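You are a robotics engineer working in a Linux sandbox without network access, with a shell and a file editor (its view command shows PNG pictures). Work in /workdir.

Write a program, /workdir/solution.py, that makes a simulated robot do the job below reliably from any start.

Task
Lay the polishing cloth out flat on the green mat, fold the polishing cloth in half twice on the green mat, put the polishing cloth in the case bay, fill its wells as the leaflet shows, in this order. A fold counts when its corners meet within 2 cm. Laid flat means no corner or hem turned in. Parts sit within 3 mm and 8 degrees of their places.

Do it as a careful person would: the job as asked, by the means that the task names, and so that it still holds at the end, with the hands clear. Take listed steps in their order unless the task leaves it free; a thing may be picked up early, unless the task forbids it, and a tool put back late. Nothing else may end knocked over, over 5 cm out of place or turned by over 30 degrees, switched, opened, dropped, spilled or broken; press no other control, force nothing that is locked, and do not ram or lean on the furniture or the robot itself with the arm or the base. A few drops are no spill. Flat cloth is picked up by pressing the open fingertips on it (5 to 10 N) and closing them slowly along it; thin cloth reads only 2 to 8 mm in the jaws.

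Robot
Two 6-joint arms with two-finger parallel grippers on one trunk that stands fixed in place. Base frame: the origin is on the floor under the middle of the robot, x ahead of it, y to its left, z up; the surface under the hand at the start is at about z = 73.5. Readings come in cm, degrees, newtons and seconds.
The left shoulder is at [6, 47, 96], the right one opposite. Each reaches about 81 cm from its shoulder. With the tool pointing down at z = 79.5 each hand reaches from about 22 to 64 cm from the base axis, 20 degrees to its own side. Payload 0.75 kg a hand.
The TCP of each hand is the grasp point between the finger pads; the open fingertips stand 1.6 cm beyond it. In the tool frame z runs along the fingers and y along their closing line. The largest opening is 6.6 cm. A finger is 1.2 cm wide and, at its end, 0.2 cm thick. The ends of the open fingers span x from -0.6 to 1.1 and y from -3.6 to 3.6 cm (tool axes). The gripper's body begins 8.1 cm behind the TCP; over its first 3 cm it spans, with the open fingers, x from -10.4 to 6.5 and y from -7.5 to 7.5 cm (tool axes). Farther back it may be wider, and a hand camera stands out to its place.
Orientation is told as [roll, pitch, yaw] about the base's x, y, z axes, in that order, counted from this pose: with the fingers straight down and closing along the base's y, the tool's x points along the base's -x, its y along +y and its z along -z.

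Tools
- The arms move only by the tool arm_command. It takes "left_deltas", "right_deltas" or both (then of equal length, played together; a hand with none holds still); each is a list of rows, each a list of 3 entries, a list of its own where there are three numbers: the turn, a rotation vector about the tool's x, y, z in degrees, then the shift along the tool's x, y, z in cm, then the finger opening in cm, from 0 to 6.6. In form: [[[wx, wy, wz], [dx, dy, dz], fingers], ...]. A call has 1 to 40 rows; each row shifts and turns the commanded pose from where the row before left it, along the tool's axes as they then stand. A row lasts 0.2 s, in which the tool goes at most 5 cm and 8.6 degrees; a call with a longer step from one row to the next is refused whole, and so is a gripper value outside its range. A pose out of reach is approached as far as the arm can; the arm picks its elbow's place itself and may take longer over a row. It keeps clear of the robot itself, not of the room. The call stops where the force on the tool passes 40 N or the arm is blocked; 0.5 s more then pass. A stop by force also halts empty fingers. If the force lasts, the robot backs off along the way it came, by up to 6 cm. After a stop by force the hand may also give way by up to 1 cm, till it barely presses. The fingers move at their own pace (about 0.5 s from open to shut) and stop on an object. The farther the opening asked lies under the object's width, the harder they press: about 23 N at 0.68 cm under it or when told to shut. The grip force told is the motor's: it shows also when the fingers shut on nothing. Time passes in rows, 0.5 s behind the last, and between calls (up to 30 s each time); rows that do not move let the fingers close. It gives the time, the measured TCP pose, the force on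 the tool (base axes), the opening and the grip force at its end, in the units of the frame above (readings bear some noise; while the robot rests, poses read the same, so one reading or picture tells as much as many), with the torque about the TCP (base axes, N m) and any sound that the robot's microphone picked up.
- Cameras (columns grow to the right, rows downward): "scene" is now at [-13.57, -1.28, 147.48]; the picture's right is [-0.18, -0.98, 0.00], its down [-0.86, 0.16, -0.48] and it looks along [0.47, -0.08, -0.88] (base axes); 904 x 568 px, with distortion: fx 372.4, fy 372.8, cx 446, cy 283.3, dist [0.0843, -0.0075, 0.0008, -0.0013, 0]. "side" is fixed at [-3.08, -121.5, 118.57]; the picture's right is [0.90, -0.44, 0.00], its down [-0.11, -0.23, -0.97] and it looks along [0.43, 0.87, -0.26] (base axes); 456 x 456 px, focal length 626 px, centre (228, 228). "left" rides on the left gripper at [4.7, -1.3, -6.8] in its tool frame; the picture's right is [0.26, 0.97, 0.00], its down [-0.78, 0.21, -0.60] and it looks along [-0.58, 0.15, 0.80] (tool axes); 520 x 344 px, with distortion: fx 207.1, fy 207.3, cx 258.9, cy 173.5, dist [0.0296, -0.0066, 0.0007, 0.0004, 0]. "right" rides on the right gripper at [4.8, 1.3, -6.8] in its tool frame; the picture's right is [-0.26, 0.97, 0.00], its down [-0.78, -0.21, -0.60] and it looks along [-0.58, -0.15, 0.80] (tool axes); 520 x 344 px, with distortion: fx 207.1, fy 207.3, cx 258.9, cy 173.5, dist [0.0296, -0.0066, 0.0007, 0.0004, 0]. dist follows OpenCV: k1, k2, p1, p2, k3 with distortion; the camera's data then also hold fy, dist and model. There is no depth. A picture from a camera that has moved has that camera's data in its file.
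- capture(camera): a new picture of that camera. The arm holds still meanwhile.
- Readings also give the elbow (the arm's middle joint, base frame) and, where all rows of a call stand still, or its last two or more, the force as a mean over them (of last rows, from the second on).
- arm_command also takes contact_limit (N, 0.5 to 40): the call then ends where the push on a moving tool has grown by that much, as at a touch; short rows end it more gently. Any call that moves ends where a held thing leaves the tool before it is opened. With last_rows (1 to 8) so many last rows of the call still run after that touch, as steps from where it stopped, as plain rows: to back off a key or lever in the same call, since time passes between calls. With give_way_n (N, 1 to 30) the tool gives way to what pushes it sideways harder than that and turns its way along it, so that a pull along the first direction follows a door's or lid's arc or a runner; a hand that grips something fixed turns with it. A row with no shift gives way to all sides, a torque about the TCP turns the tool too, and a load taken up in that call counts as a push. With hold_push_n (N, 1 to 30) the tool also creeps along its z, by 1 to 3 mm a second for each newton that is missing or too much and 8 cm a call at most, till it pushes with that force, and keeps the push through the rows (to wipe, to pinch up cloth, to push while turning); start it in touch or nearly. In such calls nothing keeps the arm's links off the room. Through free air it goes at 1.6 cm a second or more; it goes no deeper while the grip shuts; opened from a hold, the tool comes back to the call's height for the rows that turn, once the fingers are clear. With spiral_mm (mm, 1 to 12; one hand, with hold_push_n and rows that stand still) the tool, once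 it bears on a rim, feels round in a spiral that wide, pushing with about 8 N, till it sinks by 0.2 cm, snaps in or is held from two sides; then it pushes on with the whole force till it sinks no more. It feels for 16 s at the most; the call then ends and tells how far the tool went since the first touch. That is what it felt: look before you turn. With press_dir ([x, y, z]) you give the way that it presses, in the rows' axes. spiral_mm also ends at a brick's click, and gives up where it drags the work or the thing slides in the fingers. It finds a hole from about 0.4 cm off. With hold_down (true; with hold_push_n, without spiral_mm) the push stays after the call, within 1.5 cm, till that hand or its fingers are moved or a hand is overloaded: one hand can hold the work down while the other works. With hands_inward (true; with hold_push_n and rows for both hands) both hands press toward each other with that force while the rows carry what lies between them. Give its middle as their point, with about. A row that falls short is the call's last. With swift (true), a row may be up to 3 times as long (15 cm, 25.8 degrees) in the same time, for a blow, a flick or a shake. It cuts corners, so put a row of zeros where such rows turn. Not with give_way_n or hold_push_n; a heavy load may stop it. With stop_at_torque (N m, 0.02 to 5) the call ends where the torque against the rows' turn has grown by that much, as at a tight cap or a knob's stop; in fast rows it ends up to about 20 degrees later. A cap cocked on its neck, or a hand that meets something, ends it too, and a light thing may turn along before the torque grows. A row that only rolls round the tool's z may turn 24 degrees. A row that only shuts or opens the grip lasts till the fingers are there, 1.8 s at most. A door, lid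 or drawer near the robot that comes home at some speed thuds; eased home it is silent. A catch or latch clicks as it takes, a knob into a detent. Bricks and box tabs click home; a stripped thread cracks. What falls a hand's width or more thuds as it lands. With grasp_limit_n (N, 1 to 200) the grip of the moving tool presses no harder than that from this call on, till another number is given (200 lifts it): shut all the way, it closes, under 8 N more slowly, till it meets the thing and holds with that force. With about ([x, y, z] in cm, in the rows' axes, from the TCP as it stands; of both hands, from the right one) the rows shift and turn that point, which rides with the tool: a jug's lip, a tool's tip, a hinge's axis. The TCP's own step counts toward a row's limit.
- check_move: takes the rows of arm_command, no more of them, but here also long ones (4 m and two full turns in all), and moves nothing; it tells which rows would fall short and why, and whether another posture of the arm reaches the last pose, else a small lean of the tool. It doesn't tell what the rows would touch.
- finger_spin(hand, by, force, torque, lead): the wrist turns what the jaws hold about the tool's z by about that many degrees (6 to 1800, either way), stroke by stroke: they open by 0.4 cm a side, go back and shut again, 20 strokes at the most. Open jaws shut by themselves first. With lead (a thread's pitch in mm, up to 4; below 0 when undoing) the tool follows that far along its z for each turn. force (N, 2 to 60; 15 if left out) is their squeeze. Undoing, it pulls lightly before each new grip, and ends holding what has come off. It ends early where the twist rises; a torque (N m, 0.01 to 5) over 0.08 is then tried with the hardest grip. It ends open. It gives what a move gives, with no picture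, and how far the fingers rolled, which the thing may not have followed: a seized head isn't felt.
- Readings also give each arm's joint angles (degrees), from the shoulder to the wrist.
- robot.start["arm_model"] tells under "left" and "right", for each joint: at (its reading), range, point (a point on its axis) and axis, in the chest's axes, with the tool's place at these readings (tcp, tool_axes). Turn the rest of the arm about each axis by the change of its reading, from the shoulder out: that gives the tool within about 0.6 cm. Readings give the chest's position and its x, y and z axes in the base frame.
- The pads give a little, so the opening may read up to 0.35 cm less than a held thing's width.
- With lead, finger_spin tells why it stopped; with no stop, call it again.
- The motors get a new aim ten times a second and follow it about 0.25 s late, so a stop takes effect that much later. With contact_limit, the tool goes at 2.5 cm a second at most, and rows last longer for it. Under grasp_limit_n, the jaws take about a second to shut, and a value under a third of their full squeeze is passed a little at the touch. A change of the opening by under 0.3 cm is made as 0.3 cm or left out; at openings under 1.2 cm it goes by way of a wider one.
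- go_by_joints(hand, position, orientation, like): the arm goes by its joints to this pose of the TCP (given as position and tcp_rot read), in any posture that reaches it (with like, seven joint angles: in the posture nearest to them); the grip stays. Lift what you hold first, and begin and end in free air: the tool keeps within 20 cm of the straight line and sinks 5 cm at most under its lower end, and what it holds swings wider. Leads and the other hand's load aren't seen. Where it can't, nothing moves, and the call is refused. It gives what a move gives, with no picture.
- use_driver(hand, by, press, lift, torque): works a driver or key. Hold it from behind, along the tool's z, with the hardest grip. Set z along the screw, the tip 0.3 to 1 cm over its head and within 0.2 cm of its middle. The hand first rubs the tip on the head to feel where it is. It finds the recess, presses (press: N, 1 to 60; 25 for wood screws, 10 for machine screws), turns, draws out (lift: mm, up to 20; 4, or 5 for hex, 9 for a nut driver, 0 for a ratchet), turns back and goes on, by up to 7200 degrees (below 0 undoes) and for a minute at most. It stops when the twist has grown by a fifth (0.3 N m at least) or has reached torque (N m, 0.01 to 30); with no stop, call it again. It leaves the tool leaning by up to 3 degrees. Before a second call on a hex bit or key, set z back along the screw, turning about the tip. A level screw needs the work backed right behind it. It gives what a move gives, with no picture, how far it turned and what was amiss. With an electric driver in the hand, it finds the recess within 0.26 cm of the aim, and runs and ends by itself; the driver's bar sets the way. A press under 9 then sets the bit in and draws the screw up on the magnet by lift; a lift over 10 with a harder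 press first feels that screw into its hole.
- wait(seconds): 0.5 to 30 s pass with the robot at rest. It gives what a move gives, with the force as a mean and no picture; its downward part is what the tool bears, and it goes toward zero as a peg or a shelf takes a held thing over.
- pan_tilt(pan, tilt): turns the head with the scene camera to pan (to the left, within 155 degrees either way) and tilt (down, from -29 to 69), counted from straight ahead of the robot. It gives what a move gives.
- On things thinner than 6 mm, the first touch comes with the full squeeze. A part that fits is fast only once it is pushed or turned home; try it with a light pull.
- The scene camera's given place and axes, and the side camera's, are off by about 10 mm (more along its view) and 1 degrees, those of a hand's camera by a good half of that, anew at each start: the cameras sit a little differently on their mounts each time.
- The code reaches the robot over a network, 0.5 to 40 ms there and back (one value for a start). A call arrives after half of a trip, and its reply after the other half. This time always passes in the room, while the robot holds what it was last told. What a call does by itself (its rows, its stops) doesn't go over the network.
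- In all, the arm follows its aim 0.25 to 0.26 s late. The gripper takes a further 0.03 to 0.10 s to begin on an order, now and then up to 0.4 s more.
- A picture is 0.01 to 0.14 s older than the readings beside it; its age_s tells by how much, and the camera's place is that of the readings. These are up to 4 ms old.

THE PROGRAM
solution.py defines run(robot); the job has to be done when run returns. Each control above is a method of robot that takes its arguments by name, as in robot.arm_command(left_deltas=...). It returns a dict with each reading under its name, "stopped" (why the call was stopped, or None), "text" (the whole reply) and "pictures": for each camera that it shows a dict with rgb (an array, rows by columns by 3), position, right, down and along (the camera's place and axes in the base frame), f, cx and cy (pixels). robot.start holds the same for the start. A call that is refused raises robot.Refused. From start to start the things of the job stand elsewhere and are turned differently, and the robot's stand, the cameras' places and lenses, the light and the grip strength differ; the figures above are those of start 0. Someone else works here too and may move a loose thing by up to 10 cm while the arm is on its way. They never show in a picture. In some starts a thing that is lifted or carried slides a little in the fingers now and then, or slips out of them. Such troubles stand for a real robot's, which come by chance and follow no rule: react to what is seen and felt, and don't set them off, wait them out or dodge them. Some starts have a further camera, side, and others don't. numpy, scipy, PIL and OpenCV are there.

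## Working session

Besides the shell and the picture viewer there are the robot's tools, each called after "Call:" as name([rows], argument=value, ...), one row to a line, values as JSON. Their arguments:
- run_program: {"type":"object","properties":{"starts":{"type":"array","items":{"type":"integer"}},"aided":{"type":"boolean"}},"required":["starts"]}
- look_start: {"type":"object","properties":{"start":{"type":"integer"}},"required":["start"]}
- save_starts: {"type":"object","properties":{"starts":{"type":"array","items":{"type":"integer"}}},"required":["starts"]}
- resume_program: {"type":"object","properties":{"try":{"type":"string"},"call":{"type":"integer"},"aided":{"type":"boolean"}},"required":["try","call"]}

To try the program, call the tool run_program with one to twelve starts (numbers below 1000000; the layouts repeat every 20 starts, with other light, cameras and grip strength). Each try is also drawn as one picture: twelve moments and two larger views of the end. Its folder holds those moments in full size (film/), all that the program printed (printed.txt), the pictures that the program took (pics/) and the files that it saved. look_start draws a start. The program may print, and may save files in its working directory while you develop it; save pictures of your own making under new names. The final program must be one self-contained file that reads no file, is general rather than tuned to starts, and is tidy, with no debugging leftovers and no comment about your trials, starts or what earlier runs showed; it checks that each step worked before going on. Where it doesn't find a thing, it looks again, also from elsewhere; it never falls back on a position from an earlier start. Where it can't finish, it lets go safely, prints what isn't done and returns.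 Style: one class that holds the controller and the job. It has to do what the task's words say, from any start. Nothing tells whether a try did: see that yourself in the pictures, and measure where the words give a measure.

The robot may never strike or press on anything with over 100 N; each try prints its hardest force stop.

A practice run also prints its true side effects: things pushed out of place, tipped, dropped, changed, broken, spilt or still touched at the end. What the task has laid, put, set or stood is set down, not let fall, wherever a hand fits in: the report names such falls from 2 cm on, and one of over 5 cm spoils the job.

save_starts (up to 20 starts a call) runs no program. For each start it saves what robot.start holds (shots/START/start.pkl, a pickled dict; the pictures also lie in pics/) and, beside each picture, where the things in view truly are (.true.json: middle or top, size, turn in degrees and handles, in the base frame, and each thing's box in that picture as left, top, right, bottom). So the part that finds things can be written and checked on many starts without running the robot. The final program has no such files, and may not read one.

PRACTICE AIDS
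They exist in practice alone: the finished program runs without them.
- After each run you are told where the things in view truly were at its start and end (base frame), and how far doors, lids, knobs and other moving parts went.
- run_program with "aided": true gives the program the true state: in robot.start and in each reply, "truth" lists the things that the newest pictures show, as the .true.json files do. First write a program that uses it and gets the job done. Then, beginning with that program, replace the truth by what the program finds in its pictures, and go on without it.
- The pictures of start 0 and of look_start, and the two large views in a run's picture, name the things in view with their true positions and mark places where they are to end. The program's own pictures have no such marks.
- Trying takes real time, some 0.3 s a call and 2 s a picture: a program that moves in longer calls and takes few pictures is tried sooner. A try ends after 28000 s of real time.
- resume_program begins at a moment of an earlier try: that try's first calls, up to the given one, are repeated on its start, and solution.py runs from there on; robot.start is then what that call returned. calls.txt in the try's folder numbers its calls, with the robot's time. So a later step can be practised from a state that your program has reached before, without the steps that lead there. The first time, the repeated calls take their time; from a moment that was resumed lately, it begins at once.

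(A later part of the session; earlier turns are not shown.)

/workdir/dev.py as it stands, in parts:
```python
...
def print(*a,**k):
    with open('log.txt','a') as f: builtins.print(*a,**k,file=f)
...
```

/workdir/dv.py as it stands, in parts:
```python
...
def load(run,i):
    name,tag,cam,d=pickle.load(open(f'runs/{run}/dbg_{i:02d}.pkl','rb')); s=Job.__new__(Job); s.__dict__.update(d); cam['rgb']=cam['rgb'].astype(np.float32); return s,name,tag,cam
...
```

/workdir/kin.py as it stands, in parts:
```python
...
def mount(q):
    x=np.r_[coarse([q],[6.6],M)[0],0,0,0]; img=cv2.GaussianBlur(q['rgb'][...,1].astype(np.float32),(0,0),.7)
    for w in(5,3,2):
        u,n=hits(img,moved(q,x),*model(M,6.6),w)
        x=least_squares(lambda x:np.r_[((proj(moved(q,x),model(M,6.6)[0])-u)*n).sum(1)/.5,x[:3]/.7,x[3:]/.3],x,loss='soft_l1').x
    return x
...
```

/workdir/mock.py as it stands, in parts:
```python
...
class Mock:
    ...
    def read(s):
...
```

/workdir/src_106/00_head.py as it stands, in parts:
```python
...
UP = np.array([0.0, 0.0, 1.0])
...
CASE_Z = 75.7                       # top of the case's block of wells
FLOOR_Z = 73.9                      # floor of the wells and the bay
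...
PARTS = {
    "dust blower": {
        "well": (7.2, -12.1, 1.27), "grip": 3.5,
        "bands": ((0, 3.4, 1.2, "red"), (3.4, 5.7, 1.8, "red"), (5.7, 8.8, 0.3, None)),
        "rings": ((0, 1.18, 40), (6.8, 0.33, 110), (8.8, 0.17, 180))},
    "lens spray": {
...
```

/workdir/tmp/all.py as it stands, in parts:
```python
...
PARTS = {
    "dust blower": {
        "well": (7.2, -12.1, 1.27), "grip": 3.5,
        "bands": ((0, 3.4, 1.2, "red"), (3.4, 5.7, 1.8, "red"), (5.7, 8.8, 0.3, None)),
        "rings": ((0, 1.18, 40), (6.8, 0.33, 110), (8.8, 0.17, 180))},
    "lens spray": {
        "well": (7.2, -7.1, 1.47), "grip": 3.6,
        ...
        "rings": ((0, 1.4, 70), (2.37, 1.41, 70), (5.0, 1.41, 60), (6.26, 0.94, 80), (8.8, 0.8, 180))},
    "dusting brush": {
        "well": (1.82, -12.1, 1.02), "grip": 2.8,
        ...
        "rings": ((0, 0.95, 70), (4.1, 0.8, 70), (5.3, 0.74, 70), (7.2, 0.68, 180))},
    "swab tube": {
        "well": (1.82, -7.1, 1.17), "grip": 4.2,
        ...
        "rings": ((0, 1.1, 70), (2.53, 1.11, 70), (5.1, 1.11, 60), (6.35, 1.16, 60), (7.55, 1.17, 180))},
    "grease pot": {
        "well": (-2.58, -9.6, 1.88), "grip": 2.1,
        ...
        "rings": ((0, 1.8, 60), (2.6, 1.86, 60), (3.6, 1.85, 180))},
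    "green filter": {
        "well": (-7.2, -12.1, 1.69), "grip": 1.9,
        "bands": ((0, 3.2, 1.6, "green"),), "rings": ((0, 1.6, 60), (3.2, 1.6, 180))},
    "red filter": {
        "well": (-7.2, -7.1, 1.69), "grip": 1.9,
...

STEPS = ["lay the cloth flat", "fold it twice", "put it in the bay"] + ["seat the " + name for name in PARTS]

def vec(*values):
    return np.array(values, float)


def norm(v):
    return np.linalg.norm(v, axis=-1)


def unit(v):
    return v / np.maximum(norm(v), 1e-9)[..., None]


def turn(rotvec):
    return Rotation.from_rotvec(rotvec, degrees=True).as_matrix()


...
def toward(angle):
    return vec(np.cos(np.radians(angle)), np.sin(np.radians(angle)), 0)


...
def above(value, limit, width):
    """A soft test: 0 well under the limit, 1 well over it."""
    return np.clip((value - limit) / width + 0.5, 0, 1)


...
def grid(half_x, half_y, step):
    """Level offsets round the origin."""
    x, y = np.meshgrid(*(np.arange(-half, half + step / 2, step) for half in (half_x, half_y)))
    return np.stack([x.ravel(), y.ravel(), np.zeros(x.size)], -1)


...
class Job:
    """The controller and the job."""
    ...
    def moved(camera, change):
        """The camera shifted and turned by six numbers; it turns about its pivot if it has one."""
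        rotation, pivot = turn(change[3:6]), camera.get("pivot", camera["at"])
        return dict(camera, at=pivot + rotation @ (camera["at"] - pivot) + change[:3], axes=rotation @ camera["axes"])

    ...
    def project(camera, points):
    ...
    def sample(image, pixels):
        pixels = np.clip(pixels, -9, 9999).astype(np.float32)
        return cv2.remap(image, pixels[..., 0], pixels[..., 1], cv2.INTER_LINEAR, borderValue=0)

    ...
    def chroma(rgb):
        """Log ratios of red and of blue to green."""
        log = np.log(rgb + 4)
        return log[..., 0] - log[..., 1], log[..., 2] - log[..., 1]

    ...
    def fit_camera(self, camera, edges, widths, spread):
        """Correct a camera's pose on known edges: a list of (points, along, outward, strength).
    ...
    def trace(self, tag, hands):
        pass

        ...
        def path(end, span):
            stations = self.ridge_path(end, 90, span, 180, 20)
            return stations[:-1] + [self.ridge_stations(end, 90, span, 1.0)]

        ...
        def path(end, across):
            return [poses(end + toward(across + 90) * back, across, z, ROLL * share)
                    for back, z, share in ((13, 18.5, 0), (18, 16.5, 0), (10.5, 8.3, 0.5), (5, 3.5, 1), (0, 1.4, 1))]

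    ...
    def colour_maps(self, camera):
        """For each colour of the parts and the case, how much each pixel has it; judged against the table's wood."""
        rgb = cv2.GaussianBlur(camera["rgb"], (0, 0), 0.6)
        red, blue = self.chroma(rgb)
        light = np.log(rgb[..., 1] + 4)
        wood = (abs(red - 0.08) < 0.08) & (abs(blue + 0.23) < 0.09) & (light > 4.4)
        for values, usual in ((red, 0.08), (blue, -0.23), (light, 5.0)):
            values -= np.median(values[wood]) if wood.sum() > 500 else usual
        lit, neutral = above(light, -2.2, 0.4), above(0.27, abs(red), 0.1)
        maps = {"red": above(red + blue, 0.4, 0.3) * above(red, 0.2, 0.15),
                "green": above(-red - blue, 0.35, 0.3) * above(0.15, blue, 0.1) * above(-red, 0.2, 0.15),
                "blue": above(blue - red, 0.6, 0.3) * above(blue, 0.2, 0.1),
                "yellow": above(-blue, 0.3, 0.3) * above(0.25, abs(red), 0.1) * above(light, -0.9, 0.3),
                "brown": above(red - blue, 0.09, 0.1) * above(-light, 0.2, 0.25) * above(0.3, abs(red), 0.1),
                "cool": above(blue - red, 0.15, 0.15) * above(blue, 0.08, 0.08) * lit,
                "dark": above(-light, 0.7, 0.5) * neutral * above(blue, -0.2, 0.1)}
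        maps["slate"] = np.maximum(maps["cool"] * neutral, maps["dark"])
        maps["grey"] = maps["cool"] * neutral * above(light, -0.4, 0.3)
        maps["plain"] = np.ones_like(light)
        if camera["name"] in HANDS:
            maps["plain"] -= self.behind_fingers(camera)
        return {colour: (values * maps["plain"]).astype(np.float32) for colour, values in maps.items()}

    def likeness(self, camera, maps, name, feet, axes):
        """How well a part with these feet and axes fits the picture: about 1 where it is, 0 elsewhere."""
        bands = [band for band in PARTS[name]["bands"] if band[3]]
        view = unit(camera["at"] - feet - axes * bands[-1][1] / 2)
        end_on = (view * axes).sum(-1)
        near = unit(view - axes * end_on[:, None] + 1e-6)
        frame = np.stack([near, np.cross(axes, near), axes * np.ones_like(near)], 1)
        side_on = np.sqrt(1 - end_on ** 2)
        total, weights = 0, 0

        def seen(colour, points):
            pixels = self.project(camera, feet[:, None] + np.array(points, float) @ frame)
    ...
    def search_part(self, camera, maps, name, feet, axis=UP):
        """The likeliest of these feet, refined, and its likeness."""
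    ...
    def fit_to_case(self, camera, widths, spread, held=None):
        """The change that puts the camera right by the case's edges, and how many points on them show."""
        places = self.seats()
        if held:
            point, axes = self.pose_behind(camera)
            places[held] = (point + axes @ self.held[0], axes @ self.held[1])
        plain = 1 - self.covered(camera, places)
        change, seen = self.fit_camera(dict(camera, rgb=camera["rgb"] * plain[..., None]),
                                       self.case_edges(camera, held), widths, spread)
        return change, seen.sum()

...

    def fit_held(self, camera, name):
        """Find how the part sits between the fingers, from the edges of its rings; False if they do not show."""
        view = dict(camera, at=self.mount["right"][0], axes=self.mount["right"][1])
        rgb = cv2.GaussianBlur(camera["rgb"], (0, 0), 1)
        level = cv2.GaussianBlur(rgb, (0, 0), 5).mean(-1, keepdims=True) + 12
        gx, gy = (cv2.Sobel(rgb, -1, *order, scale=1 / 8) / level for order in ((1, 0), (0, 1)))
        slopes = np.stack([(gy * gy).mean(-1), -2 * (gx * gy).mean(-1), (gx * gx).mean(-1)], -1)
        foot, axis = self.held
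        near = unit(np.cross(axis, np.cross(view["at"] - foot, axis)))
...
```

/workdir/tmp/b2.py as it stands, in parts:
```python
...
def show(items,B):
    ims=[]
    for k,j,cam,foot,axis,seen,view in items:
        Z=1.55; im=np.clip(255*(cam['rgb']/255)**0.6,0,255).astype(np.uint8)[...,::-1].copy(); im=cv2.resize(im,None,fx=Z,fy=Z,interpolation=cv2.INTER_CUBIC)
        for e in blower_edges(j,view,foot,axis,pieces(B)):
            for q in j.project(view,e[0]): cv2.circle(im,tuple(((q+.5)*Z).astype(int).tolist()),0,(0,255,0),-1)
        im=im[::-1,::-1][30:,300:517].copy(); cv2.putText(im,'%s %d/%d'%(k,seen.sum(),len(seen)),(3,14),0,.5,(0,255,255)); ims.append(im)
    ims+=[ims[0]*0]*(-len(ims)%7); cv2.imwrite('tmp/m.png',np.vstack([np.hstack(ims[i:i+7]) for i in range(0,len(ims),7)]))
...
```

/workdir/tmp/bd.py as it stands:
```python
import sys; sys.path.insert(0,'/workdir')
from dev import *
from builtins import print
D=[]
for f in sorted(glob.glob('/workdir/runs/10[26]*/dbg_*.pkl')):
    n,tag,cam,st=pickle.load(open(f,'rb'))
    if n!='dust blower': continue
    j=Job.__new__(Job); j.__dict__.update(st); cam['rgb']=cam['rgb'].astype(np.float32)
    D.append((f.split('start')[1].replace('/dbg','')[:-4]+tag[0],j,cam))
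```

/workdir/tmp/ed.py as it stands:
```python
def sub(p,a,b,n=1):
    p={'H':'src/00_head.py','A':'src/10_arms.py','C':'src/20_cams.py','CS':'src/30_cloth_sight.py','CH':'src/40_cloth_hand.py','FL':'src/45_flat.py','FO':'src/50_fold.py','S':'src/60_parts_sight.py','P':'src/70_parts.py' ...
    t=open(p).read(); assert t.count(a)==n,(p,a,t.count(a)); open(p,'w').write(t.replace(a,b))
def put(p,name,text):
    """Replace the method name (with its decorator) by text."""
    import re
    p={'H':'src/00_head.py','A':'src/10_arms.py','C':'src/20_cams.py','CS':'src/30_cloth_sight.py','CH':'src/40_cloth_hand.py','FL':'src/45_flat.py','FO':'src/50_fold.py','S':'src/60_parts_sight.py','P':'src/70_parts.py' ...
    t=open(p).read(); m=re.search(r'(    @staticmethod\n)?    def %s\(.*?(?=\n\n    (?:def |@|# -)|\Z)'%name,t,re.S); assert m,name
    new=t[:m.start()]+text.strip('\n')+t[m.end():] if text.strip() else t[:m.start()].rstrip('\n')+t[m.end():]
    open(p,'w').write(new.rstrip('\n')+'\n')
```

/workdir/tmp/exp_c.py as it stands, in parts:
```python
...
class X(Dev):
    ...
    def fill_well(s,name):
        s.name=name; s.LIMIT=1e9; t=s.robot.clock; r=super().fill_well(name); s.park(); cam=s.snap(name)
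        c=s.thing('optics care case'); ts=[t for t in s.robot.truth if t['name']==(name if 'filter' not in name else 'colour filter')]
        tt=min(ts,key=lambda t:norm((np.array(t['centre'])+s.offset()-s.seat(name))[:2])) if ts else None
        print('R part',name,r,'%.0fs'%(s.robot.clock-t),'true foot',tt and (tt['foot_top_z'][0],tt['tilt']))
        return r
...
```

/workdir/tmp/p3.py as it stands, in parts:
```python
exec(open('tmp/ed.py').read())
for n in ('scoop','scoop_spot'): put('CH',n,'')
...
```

```bash
cd /workdir; for d in runs/106_start*; do echo -n "${d##*start}: "; grep -h "^R part" $d/log.txt | sed 's/R part //; s/true foot//' | awk '{printf "%s | ", $0}' | sed 's/dust blower/DB/; s/lens spray/LS/; s/dusting brush/BR/; s/swab tube/ST/; s/grease pot/GP/; s/green filter/GF/; s/red filter/RF/; s/True/T/g'; echo; done; grep -h "lowered" runs/106_start599/log.txt | head -3 | cut -c1-420; grep -h "lowered" runs/106_start592/log.txt | head -3 | cut -c1-420
```

```text
580: DB T 62s  (73.9, 0) | LS T 51s  (73.9, 0) | BR T 44s  (73.9, 0) | ST T 44s  (73.9, 0) | GP T 46s  (73.9, 0) | GF T 40s  (73.9, 0) | RF T 48s  (73.9, 0) | 
581: DB T 48s  (73.9, 0) | LS T 60s  (73.9, 0) | BR T 45s  (73.9, 0) | ST T 46s  (73.9, 0) | GP T 42s  (73.9, 0) | GF T 55s  (73.9, 0) | RF T 49s  (73.9, 0) | 
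582: DB T 53s  (73.9, 0) | LS T 46s  (73.9, 0) | BR T 50s  (73.9, 0) | ST T 50s  (73.9, 0) | GP T 54s  (73.9, 0) | GF T 41s  (73.9, 0) | RF T 43s  (73.9, 0) | 
583: DB T 59s  (73.9, 0) | LS T 47s  (73.9, 0) | BR T 55s  (73.9, 0) | ST T 45s  (73.9, 0) | GP T 40s  (73.9, 0) | GF T 46s  (73.9, 0) | RF T 47s  (73.9, 0) | 
584: DB T 249s  (74.1, 32) | LS False 8s  (0.0, 90) | 
588: DB T 60s  (73.9, 0) | LS T 45s  (73.9, 0) | BR T 48s  (73.9, 0) | ST T 42s  (73.9, 0) | GP T 40s  (73.9, 0) | GF T 57s  (73.9, 0) | RF T 38s  (73.9, 0) | 
590: DB T 48s  (73.9, 0) | LS T 46s  (73.9, 0) | BR T 42s  (73.9, 0) | ST T 45s  (73.9, 0) | GP T 47s  (73.9, 0) | GF T 51s  (73.9, 0) | RF T 43s  (73.9, 0) | 
591: DB T 55s  (73.9, 0) | LS T 53s  (73.9, 0) | BR T 58s  (73.9, 0) | ST T 57s  (73.9, 0) | GP T 56s  (73.9, 0) | GF T 49s  (73.9, 0) | RF T 51s  (73.9, 0) | 
592: DB T 156s  (74.0, 23) | LS T 52s  (73.9, 0) | BR T 43s  (73.9, 0) | ST T 42s  (73.9, 0) | GP T 47s  (73.9, 0) | GF T 53s  (73.9, 0) | RF T 52s  (73.9, 0) | 
593: DB T 53s  (73.9, 0) | LS T 61s  (73.9, 0) | BR T 45s  (73.9, 0) | ST T 53s  (73.9, 0) | GP T 55s  (73.9, 0) | GF T 41s  (73.9, 0) | RF T 49s  (73.9, 0) | 
594: DB False 293s  (100.0, 14) | 
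599: DB T 60s  (73.8, 7) | LS T 53s  (73.9, 0) | BR T 44s  (73.9, 0) | ST T 44s  (73.9, 0) | GP T 42s  (73.9, 0) | GF T 45s  (73.9, 0) | RF T 41s  (73.9, 0) | 
[248] lowered [-0.35  0.82 -0.29] F2 [0.32 0.02 0.13] F3 [-0.07  0.   -0.09] F3 [ 0.07 -0.06  1.76] F10 [ 0.08 -0.06  1.76] F9 [ 0.08 -0.06  1.75] F7 [ 0.03 -0.03  1.77] F5 [-0.71  0.1   1.18] F2 [-0.69  0.07  1.01] F2 [-0.67  0.05  0.69] F4 [-0.63  0.03  0.25] F4 [-0.62  0.06  0.09] F6 [-0.6   0.06  0.08] F10 [-0.58  0.06  0.06] F14 t=307.8
[293] lowered [-0.04  0.64  0.52] F2 [ 0.11 -0.11  0.12] F3 [-0.16  0.04 -0.09] F4 [-0.05  0.03 -0.05] F2 [ 0.21 -0.04  1.56] F3 [ 0.23 -0.05  1.09] F3 [ 0.23 -0.06  0.97] F3 [ 0.25 -0.07  0.69] F4 [ 0.27 -0.08  0.38] F4 [ 0.28 -0.08  0.35] F10 t=363.2
[334] lowered [-0.26  0.43 -0.09] F5 [-0.01  0.07 -0.13] F3 [ 0.02 -0.03  1.21] F3 [ 0.02 -0.03  0.72] F3 [ 0.03 -0.08  0.36] F4 [ 0.04 -0.08  0.34] F8 [ 0.08 -0.08  0.31] F12 t=407.5
[306] lowered [-0.43  0.63 -0.25] F3 [-0.   -0.08 -0.03] F2 [ 0.09 -0.02  0.1 ] F2 [0.22 0.1  0.15] F4 [-0.11 -0.07 -0.14] F2 [ 0.16 -0.06  0.1 ] F3 [-0.02 -0.02  1.17] F4 [ 0.01 -0.02  1.15] F9 [ 0.04 -0.02  1.14] F12 t=372.5
[326] lowered [-0.3  -0.01 -0.16] F3 [ 0.01 -0.04 -0.14] F3 [-0.1   0.02  1.5 ] F6 [0.07 0.01 1.5 ] F8 [ 0.17 -0.01  1.51] F6 [ 0.2  -0.01  1.51] F6 [ 0.22 -0.04  1.51] F4 [ 0.17 -0.05  1.49] F5 t=400.1
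[348] lowered [-0.75  0.   -0.58] F3 [ 0.02 -0.12 -0.05] F4 [0.14 0.01 0.05] F4 [0.03 0.05 0.02] F3 [-0.11  0.07  1.31] F7 [0.04 0.06 1.34] F8 [0.1  0.07 1.37] F4 [ 0.33 -0.01  1.44] F4 [ 0.36 -0.01  1.4 ] F5 [ 0.37 -0.03  1.4 ] F5 t=434.1
```

```bash
cd /workdir; grep -l "lowered" runs/*/log.txt | sed 's/runs.//; s/_start.*//' | uniq -c | tr '\n' ' '; echo; for f in $(grep -l "lowered" runs/*/log.txt); do awk -v f=$f '/lifted/{p=1} /lowered/{p=0} p&&/left the tool|slid|thud/{print f, $0}' $f | cut -c1-220; done | head -20; ls runs/106_start580 | tr '\n' ' ' | cut -c1-900; grep -h "TEXT" runs/10[0-6]*/log.txt | sed 's/.*TEXT //; s/[0-9.-]\+/N/g' | cut -c1-110 | sort | uniq -c | sort -rn | head -12
```

```text
      1 072       1 074       1 075       1 076       1 102      12 106 
calls.txt cu_00.png cu_01.png cu_02.png cu_03.png cu_04.png cu_05.png cu_06.png cu_07.png cu_08.png cu_09.png cu_10.png cu_11.png cu_12.png cu_13.png cu_14.png cu_15.png cu_16.png cu_17.png cu_18.png cu_19.png dbg_00.pkl dbg_01.pkl dbg_02.pkl dbg_03.pkl dbg_04.pkl dbg_05.pkl dbg_06.pkl dbg_07.pkl dbg_08.pkl dbg_09.pkl dbg_10.pkl dbg_11.pkl dbg_12.pkl dbg_13.pkl film film.png log.txt pic_bay.pkl pics printed.txt rel_00.pkl rel_01.pkl rel_02.pkl rel_03.pkl rel_04.pkl rel_05.pkl rel_06.pkl snap_00.pkl snap_01.pkl snap_02.pkl snap_03.pkl snap_04.pkl snap_05.pkl snap_06.pkl snap_07.pkl snap_08.pkl snap_09.pkl snap_10.pkl snap_11.pkl snap_12.pkl snap_13.pkl snap_14.pkl solution.py state_00.pkl state_01.pkl state_02.pkl state_03.pkl state_04.pkl state_05.pkl state_06.pkl state_07.pkl state_08.pkl state_09.pkl state_10.pkl state_11.pkl state_12.pkl state_13.pkl state_14.pkl top_00.png top_01.png
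      1 right hand out of reach, approached as far as the arm can: row N (row N: the arm can't take that pose from thi
      1 left hand out of reach, approached as far as the arm can: row N (row N: joint N at its end (N is at the should
      1 heard: thud, thud
      1 heard: thud
```

```bash
cd /workdir; cat > tmp/r1.py <<'E'
import sys; sys.path.insert(0,'/workdir')
from dev import *
from builtins import print
for f in sorted(glob.glob('/workdir/runs/106*/rel_*.pkl')):
    n,cam,st,truth=pickle.load(open(f,'rb'))
    j=Job.__new__(Job); j.__dict__.update(st); cam['rgb']=cam['rgb'].astype(np.float32)
    j.seated=j.seated+[n]
    ch,seen=j.fit_to_case(cam,(7,3,2),vec(0.5,0.5,0.15,0.3,0.3,0.7)); cam=j.moved(cam,ch)
    seat=j.seat(n); maps=j.colour_maps(cam)
    j.seated=j.seated[:-1]
    foot,l=j.search_part(cam,maps,n,seat+grid(2.4,2.4,0.3))
    print(f[-14:-4],n[:8],'seen',seen,ch[:3],'off',(foot-seat)[:2],'%.2f'%norm(foot-seat),'l %.2f'%l,'cam',(cam['at']-seat).round(0))
E
python3 tmp/r1.py | awk '{print}' | sort -k2,3 | cut -c1-110
```

```text
580/rel_00 dust blo seen 76 [0.27 0.08 0.04] off [0.12 0.12] 0.17 l 0.79 cam [-4.  1. 20.]
581/rel_00 dust blo seen 97 [ 0.17  0.1  -0.09] off [-0.04  0.04] 0.06 l 0.66 cam [-6.  0. 20.]
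582/rel_00 dust blo seen 68 [ 0.21 -0.18  0.1 ] off [ 0.09 -0.09] 0.13 l 0.80 cam [-4. -1. 20.]
583/rel_00 dust blo seen 64 [ 0.1  -0.09  0.01] off [ 0.09 -0.09] 0.13 l 0.73 cam [-4.  1. 19.]
584/rel_00 dust blo seen 41 [-0.24  0.06  0.18] off [ 1.78 -0.72] 1.92 l 0.86 cam [-6.  2. 19.]
588/rel_00 dust blo seen 87 [ 0.14 -0.06 -0.16] off [0.06 0.06] 0.08 l 0.78 cam [-4.  1. 19.]
590/rel_00 dust blo seen 106 [ 0.11  0.07 -0.01] off [ 0.12 -0.06] 0.13 l 0.63 cam [-6. -1. 19.]
591/rel_00 dust blo seen 64 [ 0.24 -0.13  0.07] off [0. 0.] 0.00 l 0.80 cam [-4.  0. 21.]
592/rel_00 dust blo seen 60 [0.02 0.05 0.16] off [-0.99 -0.21] 1.01 l 0.68 cam [-9. -1. 19.]
593/rel_00 dust blo seen 96 [0.24 0.05 0.05] off [ 0.09 -0.06] 0.11 l 0.78 cam [-5.  1. 22.]
599/rel_00 dust blo seen 229 [-0.06  0.05 -0.07] off [-0.43  0.  ] 0.43 l 0.77 cam [ 1.  5. 21.]
580/rel_02 dusting  seen 79 [-0.15  0.08  0.07] off [ 0.36 -0.11] 0.38 l 0.63 cam [-4.  1. 19.]
581/rel_02 dusting  seen 88 [0.15 0.14 0.1 ] off [ 0.11 -0.03] 0.11 l 0.66 cam [-5.  0. 21.]
582/rel_02 dusting  seen 72 [0.17 0.06 0.16] off [0.09 0.  ] 0.09 l 0.69 cam [-4. -0. 19.]
583/rel_02 dusting  seen 68 [-0.08 -0.07  0.08] off [0.26 0.02] 0.27 l 0.60 cam [-3.  1. 19.]
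588/rel_02 dusting  seen 84 [ 0.05  0.13 -0.21] off [ 0.27 -0.08] 0.28 l 0.56 cam [-4.  2. 19.]
590/rel_02 dusting  seen 88 [-0.02  0.17  0.1 ] off [ 0.47 -0.03] 0.47 l 0.55 cam [-5. -0. 19.]
591/rel_02 dusting  seen 67 [ 0.06 -0.02  0.07] off [0.15 0.02] 0.15 l 0.75 cam [-3.  0. 21.]
592/rel_02 dusting  seen 72 [-0.05  0.07  0.09] off [0.53 0.  ] 0.53 l 0.64 cam [-5.  0. 20.]
593/rel_02 dusting  seen 84 [-0.07  0.29  0.07] off [ 0.11 -0.06] 0.13 l 0.68 cam [-5.  1. 21.]
599/rel_02 dusting  seen 76 [0.02 0.25 0.12] off [ 0.35 -0.07] 0.35 l 0.58 cam [-4.  1. 21.]
580/rel_04 grease p seen 70 [ 0.03  0.05 -0.01] off [3.43 2.14] 4.05 l 0.56 cam [-5.  1. 20.]
581/rel_04 grease p seen 87 [ 0.09  0.01 -0.08] off [3.62 3.21] 4.84 l 0.59 cam [-6.  1. 20.]
582/rel_04 grease p seen 60 [-0.04  0.17 -0.02] off [-0.56 -3.71] 3.75 l 0.47 cam [-4. -1. 19.]
583/rel_04 grease p seen 57 [ 0.06 -0.02 -0.01] off [3.24 3.62] 4.86 l 0.64 cam [-4.  1. 19.]
588/rel_04 grease p seen 71 [ 0.14  0.13 -0.09] off [3.12 3.02] 4.34 l 0.63 cam [-5.  1. 19.]
590/rel_04 grease p seen 76 [ 0.03 -0.03 -0.01] off [ 0.67 -3.2 ] 3.27 l 0.45 cam [-5. -0. 19.]
591/rel_04 grease p seen 52 [ 0.04 -0.03 -0.03] off [3.16 3.34] 4.60 l 0.61 cam [-4. -0. 19.]
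592/rel_04 grease p seen 73 [-0.05  0.09 -0.03] off [ 3.03 -3.12] 4.35 l 0.63 cam [-5.  0. 20.]
593/rel_04 grease p seen 65 [-0.06  0.1   0.02] off [3.57 3.38] 4.92 l 0.63 cam [-5.  1. 21.]
599/rel_04 grease p seen 62 [ 0.08 -0.07 -0.14] off [3.34 1.81] 3.80 l 0.54 cam [-4.  1. 20.]
580/rel_05 green fi seen 76 [ 0.12 -0.04  0.12] off [ 0.21 -0.12] 0.24 l 0.94 cam [-4.  1. 20.]
581/rel_05 green fi seen 66 [-0.05 -0.15 -0.21] off [0.3 0. ] 0.30 l 0.91 cam [-5. -0. 20.]
582/rel_05 green fi seen 75 [0.09 0.02 0.05] off [ 0.26 -0.02] 0.26 l 0.97 cam [-4. -1. 19.]
583/rel_05 green fi seen 72 [0.05 0.01 0.  ] off [ 0.18 -0.03] 0.18 l 0.95 cam [-3.  1. 19.]
588/rel_05 green fi seen 77 [ 0.9  -0.12 -0.02] off [ 0.13 -0.14] 0.19 l 0.95 cam [-4.  1. 19.]
590/rel_05 green fi seen 77 [ 0.07 -0.02  0.06] off [ 0.26 -0.02] 0.26 l 0.90 cam [-5. -1. 19.]
591/rel_05 green fi seen 76 [0.08 0.23 0.18] off [0.17 0.  ] 0.17 l 0.96 cam [-4.  0. 20.]
592/rel_05 green fi seen 67 [-0.04  0.    0.01] off [ 0.24 -0.03] 0.24 l 0.92 cam [-5.  0. 20.]
593/rel_05 green fi seen 76 [-0.07 -0.03  0.04] off [ 0.28 -0.04] 0.28 l 0.97 cam [-5.  0. 20.]
599/rel_05 green fi seen 76 [ 0.13 -0.15  0.08] off [ 0.24 -0.06] 0.25 l 0.95 cam [-4.  1. 20.]
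580/rel_01 lens spr seen 34 [ 0.1  -0.02 -0.07] off [0.37 0.08] 0.38 l 0.78 cam [-4. -3. 19.]
581/rel_01 lens spr seen 54 [ 0.08  0.15 -0.16] off [0.13 0.08] 0.15 l 0.77 cam [-6.  1. 21.]
582/rel_01 lens spr seen 35 [ 0.12 -0.03 -0.18] off [0.34 0.17] 0.38 l 0.80 cam [-2. -3. 20.]
583/rel_01 lens spr seen 32 [ 0.13 -0.16 -0.1 ] off [0.3  0.03] 0.30 l 0.78 cam [-3. -2. 19.]
588/rel_01 lens spr seen 51 [ 0.08  0.15 -0.08] off [0.39 0.  ] 0.39 l 0.78 cam [-4. -3. 19.]
590/rel_01 lens spr seen 53 [ 0.17  0.13 -0.01] off [ 0.27 -0.03] 0.27 l 0.77 cam [-3. -4. 20.]
591/rel_01 lens spr seen 27 [ 0.16 -0.09 -0.13] off [ 0.15 -0.03] 0.15 l 0.74 cam [-3. -4. 20.]
592/rel_01 lens spr seen 27 [ 0.12 -0.08 -0.17] off [ 0.3  -0.15] 0.34 l 0.76 cam [-4. -3. 19.]
593/rel_01 lens spr seen 34 [ 0.18 -0.1  -0.1 ] off [ 0.24 -0.03] 0.24 l 0.76 cam [-4. -3. 21.]
599/rel_01 lens spr seen 33 [ 0.21 -0.16 -0.15] off [ 0.19 -0.15] 0.24 l 0.74 cam [-4. -4. 21.]
580/rel_06 red filt seen 51 [-0.02 -0.04  0.03] off [0.24 0.03] 0.24 l 0.91 cam [-4.  0. 19.]
581/rel_06 red filt seen 56 [ 0.06  0.1  -0.09] off [0.3  0.12] 0.32 l 0.89 cam [-5. -1. 20.]
582/rel_06 red filt seen 52 [ 0.05 -0.03 -0.  ] off [0.18 0.06] 0.19 l 0.91 cam [-4. -1. 19.]
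583/rel_06 red filt seen 7 [ 0.37  0.18 -0.09] off [-0.76  0.12] 0.77 l 0.99 cam [-3.  1. 18.]
588/rel_06 red filt seen 49 [ 0.05 -0.08 -0.35] off [ 0.17 -0.1 ] 0.20 l 0.86 cam [-5.  1. 19.]
590/rel_06 red filt seen 52 [ 0.03 -0.02  0.07] off [0.18 0.06] 0.19 l 0.92 cam [-4. -1. 19.]
591/rel_06 red filt seen 51 [-0.07 -0.04 -0.01] off [0.18 0.06] 0.19 l 0.97 cam [-3.  0. 20.]
592/rel_06 red filt seen 50 [-0.07 -0.15  0.08] off [0.18 0.13] 0.22 l 0.91 cam [-5. -1. 20.]
593/rel_06 red filt seen 44 [-0.18 -0.28  0.06] off [0.11 0.03] 0.11 l 0.92 cam [-5.  1. 21.]
599/rel_06 red filt seen 45 [-0.    0.03 -0.11] off [0.21 0.  ] 0.21 l 0.95 cam [-4.  1. 20.]
580/rel_03 swab tub seen 53 [ 0.04 -0.09  0.1 ] off [0.22 0.16] 0.28 l 0.82 cam [-4.  1. 21.]
581/rel_03 swab tub seen 64 [0.06 0.02 0.03] off [0.18 0.15] 0.23 l 0.79 cam [-5.  1. 22.]
582/rel_03 swab tub seen 53 [0.13 0.03 0.03] off [0.12 0.2 ] 0.23 l 0.85 cam [-4. -0. 20.]
583/rel_03 swab tub seen 42 [ 0.17 -0.03  0.05] off [0.16 0.05] 0.17 l 0.85 cam [-4.  1. 20.]
588/rel_03 swab tub seen 52 [ 0.09  0.07 -0.03] off [0.08 0.11] 0.14 l 0.80 cam [-5.  1. 20.]
590/rel_03 swab tub seen 64 [0.03 0.07 0.05] off [ 0.18 -0.  ] 0.18 l 0.81 cam [-5. -0. 20.]
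591/rel_03 swab tub seen 42 [0.07 0.05 0.06] off [0.07 0.01] 0.07 l 0.79 cam [-4. -0. 21.]
592/rel_03 swab tub seen 48 [0.12 0.11 0.1 ] off [0.15 0.19] 0.24 l 0.78 cam [-5.  0. 21.]
593/rel_03 swab tub seen 51 [0.13 0.14 0.07] off [0.17 0.16] 0.23 l 0.86 cam [-5.  0. 23.]
599/rel_03 swab tub seen 48 [-0.04 -0.15  0.06] off [0.1  0.07] 0.12 l 0.81 cam [-5.  1. 22.]
```

```bash
cd /workdir; cat > tmp/e1.py <<'E'
exec(open('tmp/ed.py').read())
sub('H','''STEPS = [''','''BLOWER = (  # the outlines of the held dust blower's stem, bulb and nozzle, as (height, radius)
    ((0, 1.21), (0.05, 1.26), (2.5, 1.26)),
    ((2.5, 1.36), (3.2, 1.76), (4.2, 1.94), (5.2, 1.78), (5.7, 1.48), (6.2, 1.13), (7, 0.35)),
    ((7, 0.32), (8.68, 0.32), (8.8, 0.2)))
SQUEEZE = 0.835                     # how much narrower the pads make it

STEPS = [''')
sub('S','''        bands = [band for band in PARTS[name]["bands"] if band[3]]
''','''        sunk = CASE_Z - FLOOR_Z if feet[0, 2] == FLOOR_Z else 0
        bands = [(max(low, sunk), high, radius, colour) for low, high, radius, colour in PARTS[name]["bands"] if colour]
''')
sub('S','''        maps["slate"] = np.maximum(maps["cool"] * neutral, maps["dark"])
        maps["grey"] = maps["cool"] * neutral * above(light, -0.4, 0.3)
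''','''        maps["slate"] = np.maximum(maps["cool"] * neutral, maps["dark"])
        maps["grey"] = maps["cool"] * neutral * above(light, -0.4, 0.3)
''')
E
python3 tmp/e1.py; cat tmp/ed.py; python3 - <<'E'
s=open('/workdir/tmp/r1.py').read()
s=s.replace("foot,l=j.search_part(cam,maps,n,seat+grid(2.4,2.4,0.3))","maps['slate']=maps['slate']-maps['grey']; foot,l=j.search_part(cam,maps,n,seat+grid(1.2,1.2,0.3))\n    R.setdefault(n,[]).append('%.2f/%.1f'%(norm(foot-seat),l))").replace("for f in sorted","R={}\nfor f in sorted").replace("    print(f[-14","    0 and print(f[-14")+"for n in R: print(n,*R[n])\n"
open('/workdir/tmp/r1.py','w').write(s)
E
python3 tmp/r1.py
```

```text
def sub(p,a,b,n=1):
    p={'H':'src/00_head.py','A':'src/10_arms.py','C':'src/20_cams.py','CS':'src/30_cloth_sight.py','CH':'src/40_cloth_hand.py','FL':'src/45_flat.py','FO':'src/50_fold.py','S':'src/60_parts_sight.py','P':'src/70_parts.py','J':'src/90_job.py'}.get(p,p)
    t=open(p).read(); assert t.count(a)==n,(p,a,t.count(a)); open(p,'w').write(t.replace(a,b))
def put(p,name,text):
    """Replace the method name (with its decorator) by text."""
    import re
    p={'H':'src/00_head.py','A':'src/10_arms.py','C':'src/20_cams.py','CS':'src/30_cloth_sight.py','CH':'src/40_cloth_hand.py','FL':'src/45_flat.py','FO':'src/50_fold.py','S':'src/60_parts_sight.py','P':'src/70_parts.py','J':'src/90_job.py'}.get(p,p)
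    t=open(p).read(); m=re.search(r'(    @staticmethod\n)?    def %s\(.*?(?=\n\n    (?:def |@|# -)|\Z)'%name,t,re.S); assert m,name
    new=t[:m.start()]+text.strip('\n')+t[m.end():] if text.strip() else t[:m.start()].rstrip('\n')+t[m.end():]
    open(p,'w').write(new.rstrip('\n')+'\n')
dust blower 0.14/0.8 0.06/0.8 0.13/0.8 0.11/0.8 1.94/0.9 0.08/0.8 0.11/0.8 0.04/0.8 1.03/0.8 0.04/0.8 0.47/0.8
lens spray 0.38/0.8 0.15/0.8 0.38/0.8 0.30/0.8 0.39/0.8 0.27/0.8 0.15/0.7 0.34/0.8 0.24/0.8 0.24/0.7
dusting brush 0.13/0.7 0.06/0.7 0.03/0.7 0.07/0.6 0.07/0.6 0.13/0.5 0.12/0.7 0.03/0.7 0.04/0.7 0.12/0.6
swab tube 0.28/0.8 0.23/0.8 0.23/0.8 0.17/0.8 0.14/0.8 0.18/0.8 0.07/0.8 0.24/0.8 0.23/0.9 0.12/0.8
grease pot 0.37/0.6 0.16/0.3 0.65/0.3 0.24/0.4 0.31/0.4 1.03/0.2 0.64/0.4 0.21/0.3 0.23/0.3 0.10/0.4
green filter 0.09/1.0 0.13/1.0 0.18/1.0 0.09/1.0 0.07/1.0 0.09/1.0 0.03/1.0 0.10/1.0 0.13/1.0 0.11/1.0
red filter 0.05/1.0 0.21/0.9 0.08/1.0 0.81/1.0 0.02/1.0 0.06/1.0 0.19/1.0 0.17/1.0 0.05/1.0 0.10/1.0
```

```bash
cd /workdir; cat > tmp/e2.py <<'E'
exec(open('tmp/ed.py').read())
put('S','fit_held','''
    def fit_cylinder(self, view, name):
        """How a part sits between the fingers by the edges of its rings: (foot, axis), or None if they do not show."""
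        rgb = cv2.GaussianBlur(view["rgb"], (0, 0), 1)
        level = cv2.GaussianBlur(rgb, (0, 0), 5).mean(-1, keepdims=True) + 12
        gx, gy = (cv2.Sobel(rgb, -1, *order, scale=1 / 8) / level for order in ((1, 0), (0, 1)))
        slopes = np.stack([(gy * gy).mean(-1), -2 * (gx * gy).mean(-1), (gx * gx).mean(-1)], -1)
        foot, axis = self.held
        near = unit(np.cross(axis, np.cross(view["at"] - foot, axis)))
        frame = np.stack([near, np.cross(axis, near), axis])
        arcs = [(z, radius, angle) for z, radius, half in PARTS[name]["rings"]
                for angle in np.linspace(-half, half, 20)]
        weights = np.array([2.0 if z == 0 or half == 180 else 1 for z, _, half in PARTS[name]["rings"]]).repeat(20)
        points = foot + np.array([toward(angle) * radius + UP * z for z, radius, angle in arcs]) @ frame
        along = np.array([toward(angle + 90) for _, _, angle in arcs]) @ frame
        u, v = unit(self.project(view, points + along * 1e-2) - self.project(view, points)).T
        change = np.zeros(4)
        for halves, counts in (((1.2, 0, 1.6, 24), (25, 1, 17, 17)), ((0.15, 0.1, 0.3, 3), (7, 5, 7, 7)),
                               ((0.05, 0.04, 0.1, 1), (5, 5, 5, 5))):
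            steps = np.meshgrid(*(np.linspace(-half, half, count) for half, count in zip(halves, counts)))
            changes = change + np.stack(steps, -1).reshape(-1, 4)
            moved = points @ turn(changes[:, 3:] * vec(0, -1, 0)) + changes[:, None, :3]
            pixels = self.project(view, moved)
            slope = np.sqrt(np.abs((self.sample(slopes, pixels) * np.stack([u * u, u * v, v * v], -1)).sum(-1)))
            slope[:, :20] *= above(pixels[:, 30, 1] - pixels[:, 10, 1], 4, 2)[:, None]  # the ring over it may hide the foot
            scores = slope / (slope + 0.05) @ weights / weights.sum()
            best = (scores - 0.02 * np.minimum(norm(changes / vec(0.5, 0.2, 0.5, 2.5)), 8)).argmax()
            change = changes[best]
        self.trace("held %.2f change %s" % (scores[best], change), [])
        tilt = turn(vec(0, change[3], 0))
        return (tilt @ foot + change[:3], tilt @ axis) if scores[best] > 0.42 else None

    def blower_edges(self, view, foot, axis):
        """The outlines of the held dust blower's stem, bulb and nozzle, where they do not cover each other."""
        def red(inside, outside):
            inside, outside = (np.add(*self.chroma(colours)) for colours in (inside, outside))
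            return 1.0 * ((inside > 0.35) & (outside < inside * 0.45))

        def metal(inside, outside):
            return 1.0 * (np.add(*self.chroma(inside)) < 0.2)

        across = unit(np.cross(vec(0, 1, 0), axis))
        ring = np.array([toward(angle) for angle in range(0, 360, 8)]) @ [across, np.cross(axis, across) * SQUEEZE, axis]
        shapes = [np.concatenate([foot + axis * z + ring * radius for z, radius in piece]) for piece in BLOWER]
        pixels = [self.project(view, shape).astype(np.float32) for shape in shapes]
        hulls, edges = [cv2.convexHull(p, returnPoints=False)[:, 0] for p in pixels], []
        outlines = [p[hull] for p, hull in zip(pixels, hulls)]
        for shape, hull, outline, strength in zip(shapes, hulls, outlines, (red, red, metal)):
            length = np.r_[0, np.cumsum(norm(np.roll(outline, -1, 0) - outline))]
            points = np.stack([np.interp(np.arange(0, length[-1], 3), length[:-1], values, period=length[-1])
                               for values in shape[hull].T], -1)
            along = unit(np.roll(points, -1, 0) - np.roll(points, 1, 0))
            free = [all(other is outline or cv2.pointPolygonTest(other, tuple(p), True) < -2 for other in outlines)
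                    for p in self.project(view, points)]
            if any(free):
                edges.append((points[free], along[free], unit(np.cross(along, points - view["at"]))[free], strength))
        return edges

    def fit_blower(self, view):
        """How the dust blower sits between the fingers, where its bulb may also roll: (foot, axis), or None."""
        best, pose = 0.5, None
        for pitch in (0, 20, -20, 40, -40):
            axis = turn(vec(0, pitch, 0)) @ self.held[1]
            middle = (self.held[0] + self.held[1] * BULB) * vec(1, 0, 1)
            for widths, pieces in (((18, 10), 2), ((8, 5), 3), ((4, 2), 3)):
                edges = self.blower_edges(view, middle - axis * BULB, axis)[:pieces]
                change, seen = self.fit_camera(dict(view, pivot=middle), edges, widths, vec(0.4, 0.06, 0.4, 6, 10, 0))
                back = turn(-change[3:])
                middle, axis = middle - back @ change[:3], back @ axis
            self.trace("blower %.2f middle %s axis %s" % (seen.mean(), middle, axis), [])
            if seen.mean() > best:
                best, pose = seen.mean() + 0.05, (middle - axis * BULB, axis)
            if best > 0.85:
                break
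        return pose
''')
sub('S','''        if held:
            self.fit_held(camera, held)
''','''        if held:
            view = dict(camera, at=self.mount["right"][0], axes=self.mount["right"][1])
            self.held = (self.fit_cylinder(view, held) if "rings" in PARTS[held] else self.fit_blower(view)) or self.held
''')
sub('H','''(5.7, 8.8, 0.3, None)),
        "rings": ((0, 1.18, 40), (6.8, 0.33, 110), (8.8, 0.17, 180))},''','''(5.7, 8.8, 0.3, None))},''')
sub('H','''SQUEEZE = 0.835                     # how much narrower the pads make it
''','''BULB, SQUEEZE = 4.4, 0.835          # the height of the bulb's middle, and how much narrower the pads make it
''')
E
python3 tmp/e2.py; cat > tmp/b7.py <<'E'
exec(open('tmp/bd.py').read())
out=[]; Job.trace=lambda s,t,h:out.append(t.split()[1])
t=time.time()
for k,j,cam in D:
    view=dict(cam,at=j.mount['right'][0],axes=j.mount['right'][1]); out.clear()
    a=turn(vec(0,j.lean,0))@vec(0,0,-1); j.held=(vec(0,0,-0.9)-a*4.4,a)
    r=j.fit_blower(view)
    print(k,' '.join(out),r and (r[0],'roll %.1f pitch %.1f'%(np.degrees(r[1][1]),np.degrees(np.arctan2(-r[1][0],-r[1][2])))))
print(time.time()-t)
E
python3 tmp/b7.py | sed 's/array//'
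```

```text
514_00h 0.78 0.75 0.50 0.27 0.44 (([-0.04,  0.33,  3.56]), 'roll -5.6 pitch 0.7')
514_01l 0.83 (([-0.01,  0.36,  3.6 ]), 'roll -6.1 pitch 1.3')
514_02l 0.48 0.51 0.35 0.51 0.28 (([1.07, 0.33, 3.39]), 'roll -5.5 pitch 15.2')
514_03l 0.62 0.61 0.35 0.61 0.30 (([1.17, 0.46, 3.29]), 'roll -7.3 pitch 17.3')
580_00h 0.77 0.78 0.51 0.77 0.31 (([-0.26,  0.16,  3.13]), 'roll -2.4 pitch 2.2')
580_01l 0.79 0.80 0.46 0.81 0.38 (([-0.25,  0.15,  3.14]), 'roll -2.4 pitch 2.4')
581_00h 0.78 0.79 0.55 0.81 0.38 (([0.72, 0.14, 3.37]), 'roll -2.0 pitch 5.6')
581_01l 0.87 (([0.74, 0.15, 3.37]), 'roll -2.2 pitch 6.0')
582_00h 0.71 0.71 0.49 0.72 0.41 (([0.04, 0.02, 3.24]), 'roll -0.2 pitch 0.3')
582_01l 0.69 0.73 0.49 0.73 0.31 (([0.02, 0.09, 3.21]), 'roll -1.1 pitch -0.3')
583_00h 0.83 (([-0.28, -0.29,  3.32]), 'roll 3.3 pitch -0.8')
583_01l 0.84 (([-0.26, -0.29,  3.33]), 'roll 3.3 pitch -0.5')
584_00h 0.74 0.74 0.49 0.44 0.37 (([0.65, 0.17, 3.3 ]), 'roll -2.5 pitch 5.9')
584_01l 0.68 0.67 0.51 0.68 0.32 (([0.69, 0.13, 3.27]), 'roll -1.6 pitch 6.3')
584_02h 0.75 0.73 0.42 0.71 0.41 (([1.17, 0.28, 3.14]), 'roll -4.0 pitch 13.1')
584_03l 0.79 0.75 0.49 0.75 0.33 (([1.19, 0.29, 3.14]), 'roll -4.1 pitch 13.2')
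584_04h 0.69 0.70 0.47 0.74 0.40 (([0.88, 0.37, 3.19]), 'roll -5.4 pitch 8.9')
584_05l 0.73 0.74 0.39 0.75 0.38 (([0.91, 0.4 , 3.19]), 'roll -5.7 pitch 9.2')
584_06h 0.73 0.73 0.26 0.73 0.32 (([2.76, 0.39, 2.14]), 'roll -5.3 pitch 37.5')
584_07l 0.75 0.74 0.36 0.73 0.25 (([2.78, 0.39, 2.13]), 'roll -5.3 pitch 37.9')
584_08h 0.75 0.71 0.27 0.72 0.30 (([2.89, 0.38, 2.01]), 'roll -5.2 pitch 39.7')
584_09l 0.74 0.75 0.36 0.76 0.31 (([2.9 , 0.38, 2.02]), 'roll -5.1 pitch 39.9')
584_10h 0.69 0.72 0.31 0.71 0.31 (([3.02, 0.37, 1.88]), 'roll -5.2 pitch 42.4')
584_11l 0.75 0.75 0.35 0.76 0.33 (([3.04, 0.37, 1.85]), 'roll -5.1 pitch 43.2')
584_12h 0.74 0.75 0.32 0.75 0.31 (([3.21, 0.38, 1.6 ]), 'roll -5.4 pitch 47.6')
584_13l 0.75 0.78 0.32 0.77 0.28 (([3.21, 0.36, 1.64]), 'roll -5.1 pitch 47.3')
588_00h 0.83 (([-0.27,  0.21,  3.1 ]), 'roll -3.1 pitch 0.2')
588_01l 0.79 0.79 0.48 0.82 0.40 (([-0.25,  0.09,  3.07]), 'roll -1.5 pitch 0.2')
590_00h 0.81 (([-0.18, -0.02,  3.18]), 'roll 0.3 pitch -0.9')
590_01l 0.55 0.56 0.47 0.47 0.41 (([-0.21,  0.16,  3.17]), 'roll -2.2 pitch -1.3')
591_00h 0.77 0.75 0.41 0.78 0.40 (([0.06, 0.03, 3.24]), 'roll -0.8 pitch 3.6')
591_01l 0.76 0.74 0.43 0.78 0.38 (([0.08, 0.03, 3.27]), 'roll -0.8 pitch 3.8')
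592_00h 0.73 0.71 0.49 0.71 0.51 (([-0.48, -0.19,  2.86]), 'roll 2.6 pitch 2.1')
592_01l 0.74 0.75 0.50 0.72 0.49 (([-0.45, -0.21,  2.89]), 'roll 3.0 pitch 2.8')
592_02h 0.66 0.65 0.44 0.66 0.42 (([-0.43, -0.19,  2.86]), 'roll 2.8 pitch 2.8')
592_03l 0.54 0.62 0.40 0.58 0.43 (([-0.51, -0.21,  3.05]), 'roll 2.8 pitch 2.1')
592_04h 0.69 0.70 0.48 0.67 0.47 (([-0.32, -0.17,  2.86]), 'roll 2.5 pitch 4.2')
592_05l 0.55 0.54 0.49 0.56 0.41 (([-0.38, -0.19,  3.04]), 'roll 2.6 pitch 4.1')
592_06h 0.69 0.66 0.51 0.68 0.54 (([-0.18, -0.16,  2.83]), 'roll 2.3 pitch 6.1')
592_07l 0.57 0.52 0.48 0.51 0.36 (([-0.29, -0.16,  3.21]), 'roll 2.1 pitch 6.1')
593_00h 0.84 (([-0.03, -0.09,  3.48]), 'roll 0.7 pitch -0.0')
593_01l 0.87 (([-0.03, -0.08,  3.48]), 'roll 0.5 pitch -0.1')
594_00h 0.77 0.79 0.38 0.36 0.39 (([-0.04,  0.35,  3.23]), 'roll -4.8 pitch -0.6')
594_01l 0.86 (([-0.04,  0.35,  3.23]), 'roll -4.8 pitch -0.6')
594_02h 0.74 0.75 0.37 0.41 0.42 (([-0.13,  0.34,  3.22]), 'roll -4.6 pitch -1.9')
594_03l 0.84 (([-0.11,  0.34,  3.24]), 'roll -4.7 pitch -1.6')
594_04h 0.79 0.80 0.41 0.81 0.34 (([0.44, 0.49, 3.15]), 'roll -6.7 pitch 5.7')
594_05l 0.66 0.65 0.43 0.69 0.37 (([0.42, 0.47, 3.29]), 'roll -6.6 pitch 5.7')
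594_06h 0.76 0.78 0.39 0.79 0.34 (([0.5 , 0.49, 3.14]), 'roll -6.9 pitch 6.6')
594_07l 0.66 0.66 0.39 0.65 0.29 (([0.5 , 0.49, 3.28]), 'roll -6.7 pitch 6.5')
594_08h 0.85 (([0.63, 0.52, 3.12]), 'roll -7.3 pitch 8.6')
594_09l 0.70 0.69 0.38 0.68 0.39 (([0.62, 0.51, 3.24]), 'roll -7.2 pitch 8.5')
594_10h 0.77 0.77 0.43 0.74 0.28 (([0.65, 0.5 , 3.11]), 'roll -7.1 pitch 8.7')
594_11l 0.76 0.79 0.45 0.78 0.47 (([0.62, 0.51, 3.2 ]), 'roll -7.1 pitch 8.2')
594_12h 0.83 (([0.67, 0.5 , 3.1 ]), 'roll -7.1 pitch 9.1')
594_13l 0.77 0.75 0.40 0.76 0.48 (([0.62, 0.5 , 3.22]), 'roll -6.9 pitch 8.1')
594_14h 0.83 (([0.67, 0.51, 3.07]), 'roll -6.9 pitch 8.6')
594_15l 0.69 0.68 0.43 0.69 0.41 (([0.66, 0.49, 3.23]), 'roll -6.8 pitch 8.5')
599_00h 0.87 (([-0.46,  0.03,  3.15]), 'roll -1.2 pitch 0.4')
599_01l 0.78 0.77 0.58 0.77 0.39 (([-0.47,  0.04,  3.16]), 'roll -1.3 pitch 0.3')
29.3313467502594
```

```bash
cd /workdir; python3 - <<'E'
import glob,re,numpy as np
np.set_printoptions(precision=2,suppress=True,linewidth=200)
R={}
for f in sorted(glob.glob('runs/106*/log.txt')):
    name=None;ch=[]
    for l in open(f):
        m=re.search(r'\] (\w+ \w+) seen',l)
        if m and m.group(1)!='case seen': name=m.group(1); 
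        if 'lifted' in l: ch=[]
        m=re.search(r'held ([\d.]+) change \[(.*?)\]',l)
        if m: ch.append(np.array(m.group(2).split(),float))
        if 'lowered' in l:
            steps=re.findall(r'\[([^\]]*)\] F(-?\d+)',l.split('lowered')[1]); z=[float(s[0].split()[2]) for s in steps]
            rim=sum(1.25<v<2.2 for v in z)
            if len(ch)>=3: R.setdefault(name,[]).append((ch[-2]+ch[-1],rim,z[-1]))
            ch=[]
for n,v in R.items():
    if 'blower' in n: continue
    c=np.array([x[0] for x in v]); print(n,'mean',c.mean(0),'max',abs(c).max(0),'rim',[x[1] for x in v],'z',[x[2] for x in v])
E
```

```text
lens spray mean [ 0.01  0.   -0.01  0.05] max [0.03 0.02 0.05 0.5 ] rim [1, 1, 0, 1, 1, 1, 1, 1, 0, 1] z [-0.05, 0.01, -0.06, 0.2, 0.31, 0.11, 0.11, 0.18, 0.06, 0.35]
dusting brush mean [ 0.02  0.02 -0.04 -0.2 ] max [0.05 0.05 0.1  1.5 ] rim [0, 0, 1, 0, 0, 1, 0, 0, 1, 0] z [0.1, 0.28, 0.09, 0.17, 0.33, 0.14, 0.29, 0.17, 0.22, 0.31]
swab tube mean [ 0.01  0.01 -0.02  0.05] max [0.06 0.04 0.1  0.5 ] rim [0, 1, 0, 1, 1, 1, 0, 1, 1, 1] z [-0.07, 0.08, 0.0, 0.08, 0.13, -0.03, 0.13, -0.04, 0.0, 0.26]
grease pot mean [ 0.01 -0.   -0.01  0.35] max [0.03 0.02 0.05 1.  ] rim [0, 0, 0, 1, 0, 0, 0, 0, 1, 0] z [-0.04, 0.21, 0.02, 0.08, 0.18, 0.06, 0.02, -0.05, -0.05, 0.3]
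green filter mean [-0.   -0.01  0.03  0.  ] max [0.03 0.05 0.05 0.  ] rim [0, 0, 3, 0, 0, 1, 3, 0, 0, 0] z [0.29, 0.24, -0.0, -0.03, 0.31, -0.01, 0.04, -0.15, -0.14, 0.29]
red filter mean [ 0.01 -0.    0.01 -0.05] max [0.03 0.02 0.05 0.5 ] rim [2, 1, 0, 1, 1, 1, 0, 5, 2, 1] z [0.11, 0.01, -0.36, 0.03, 0.24, -0.09, -0.1, 0.07, 0.27, 0.28]
```

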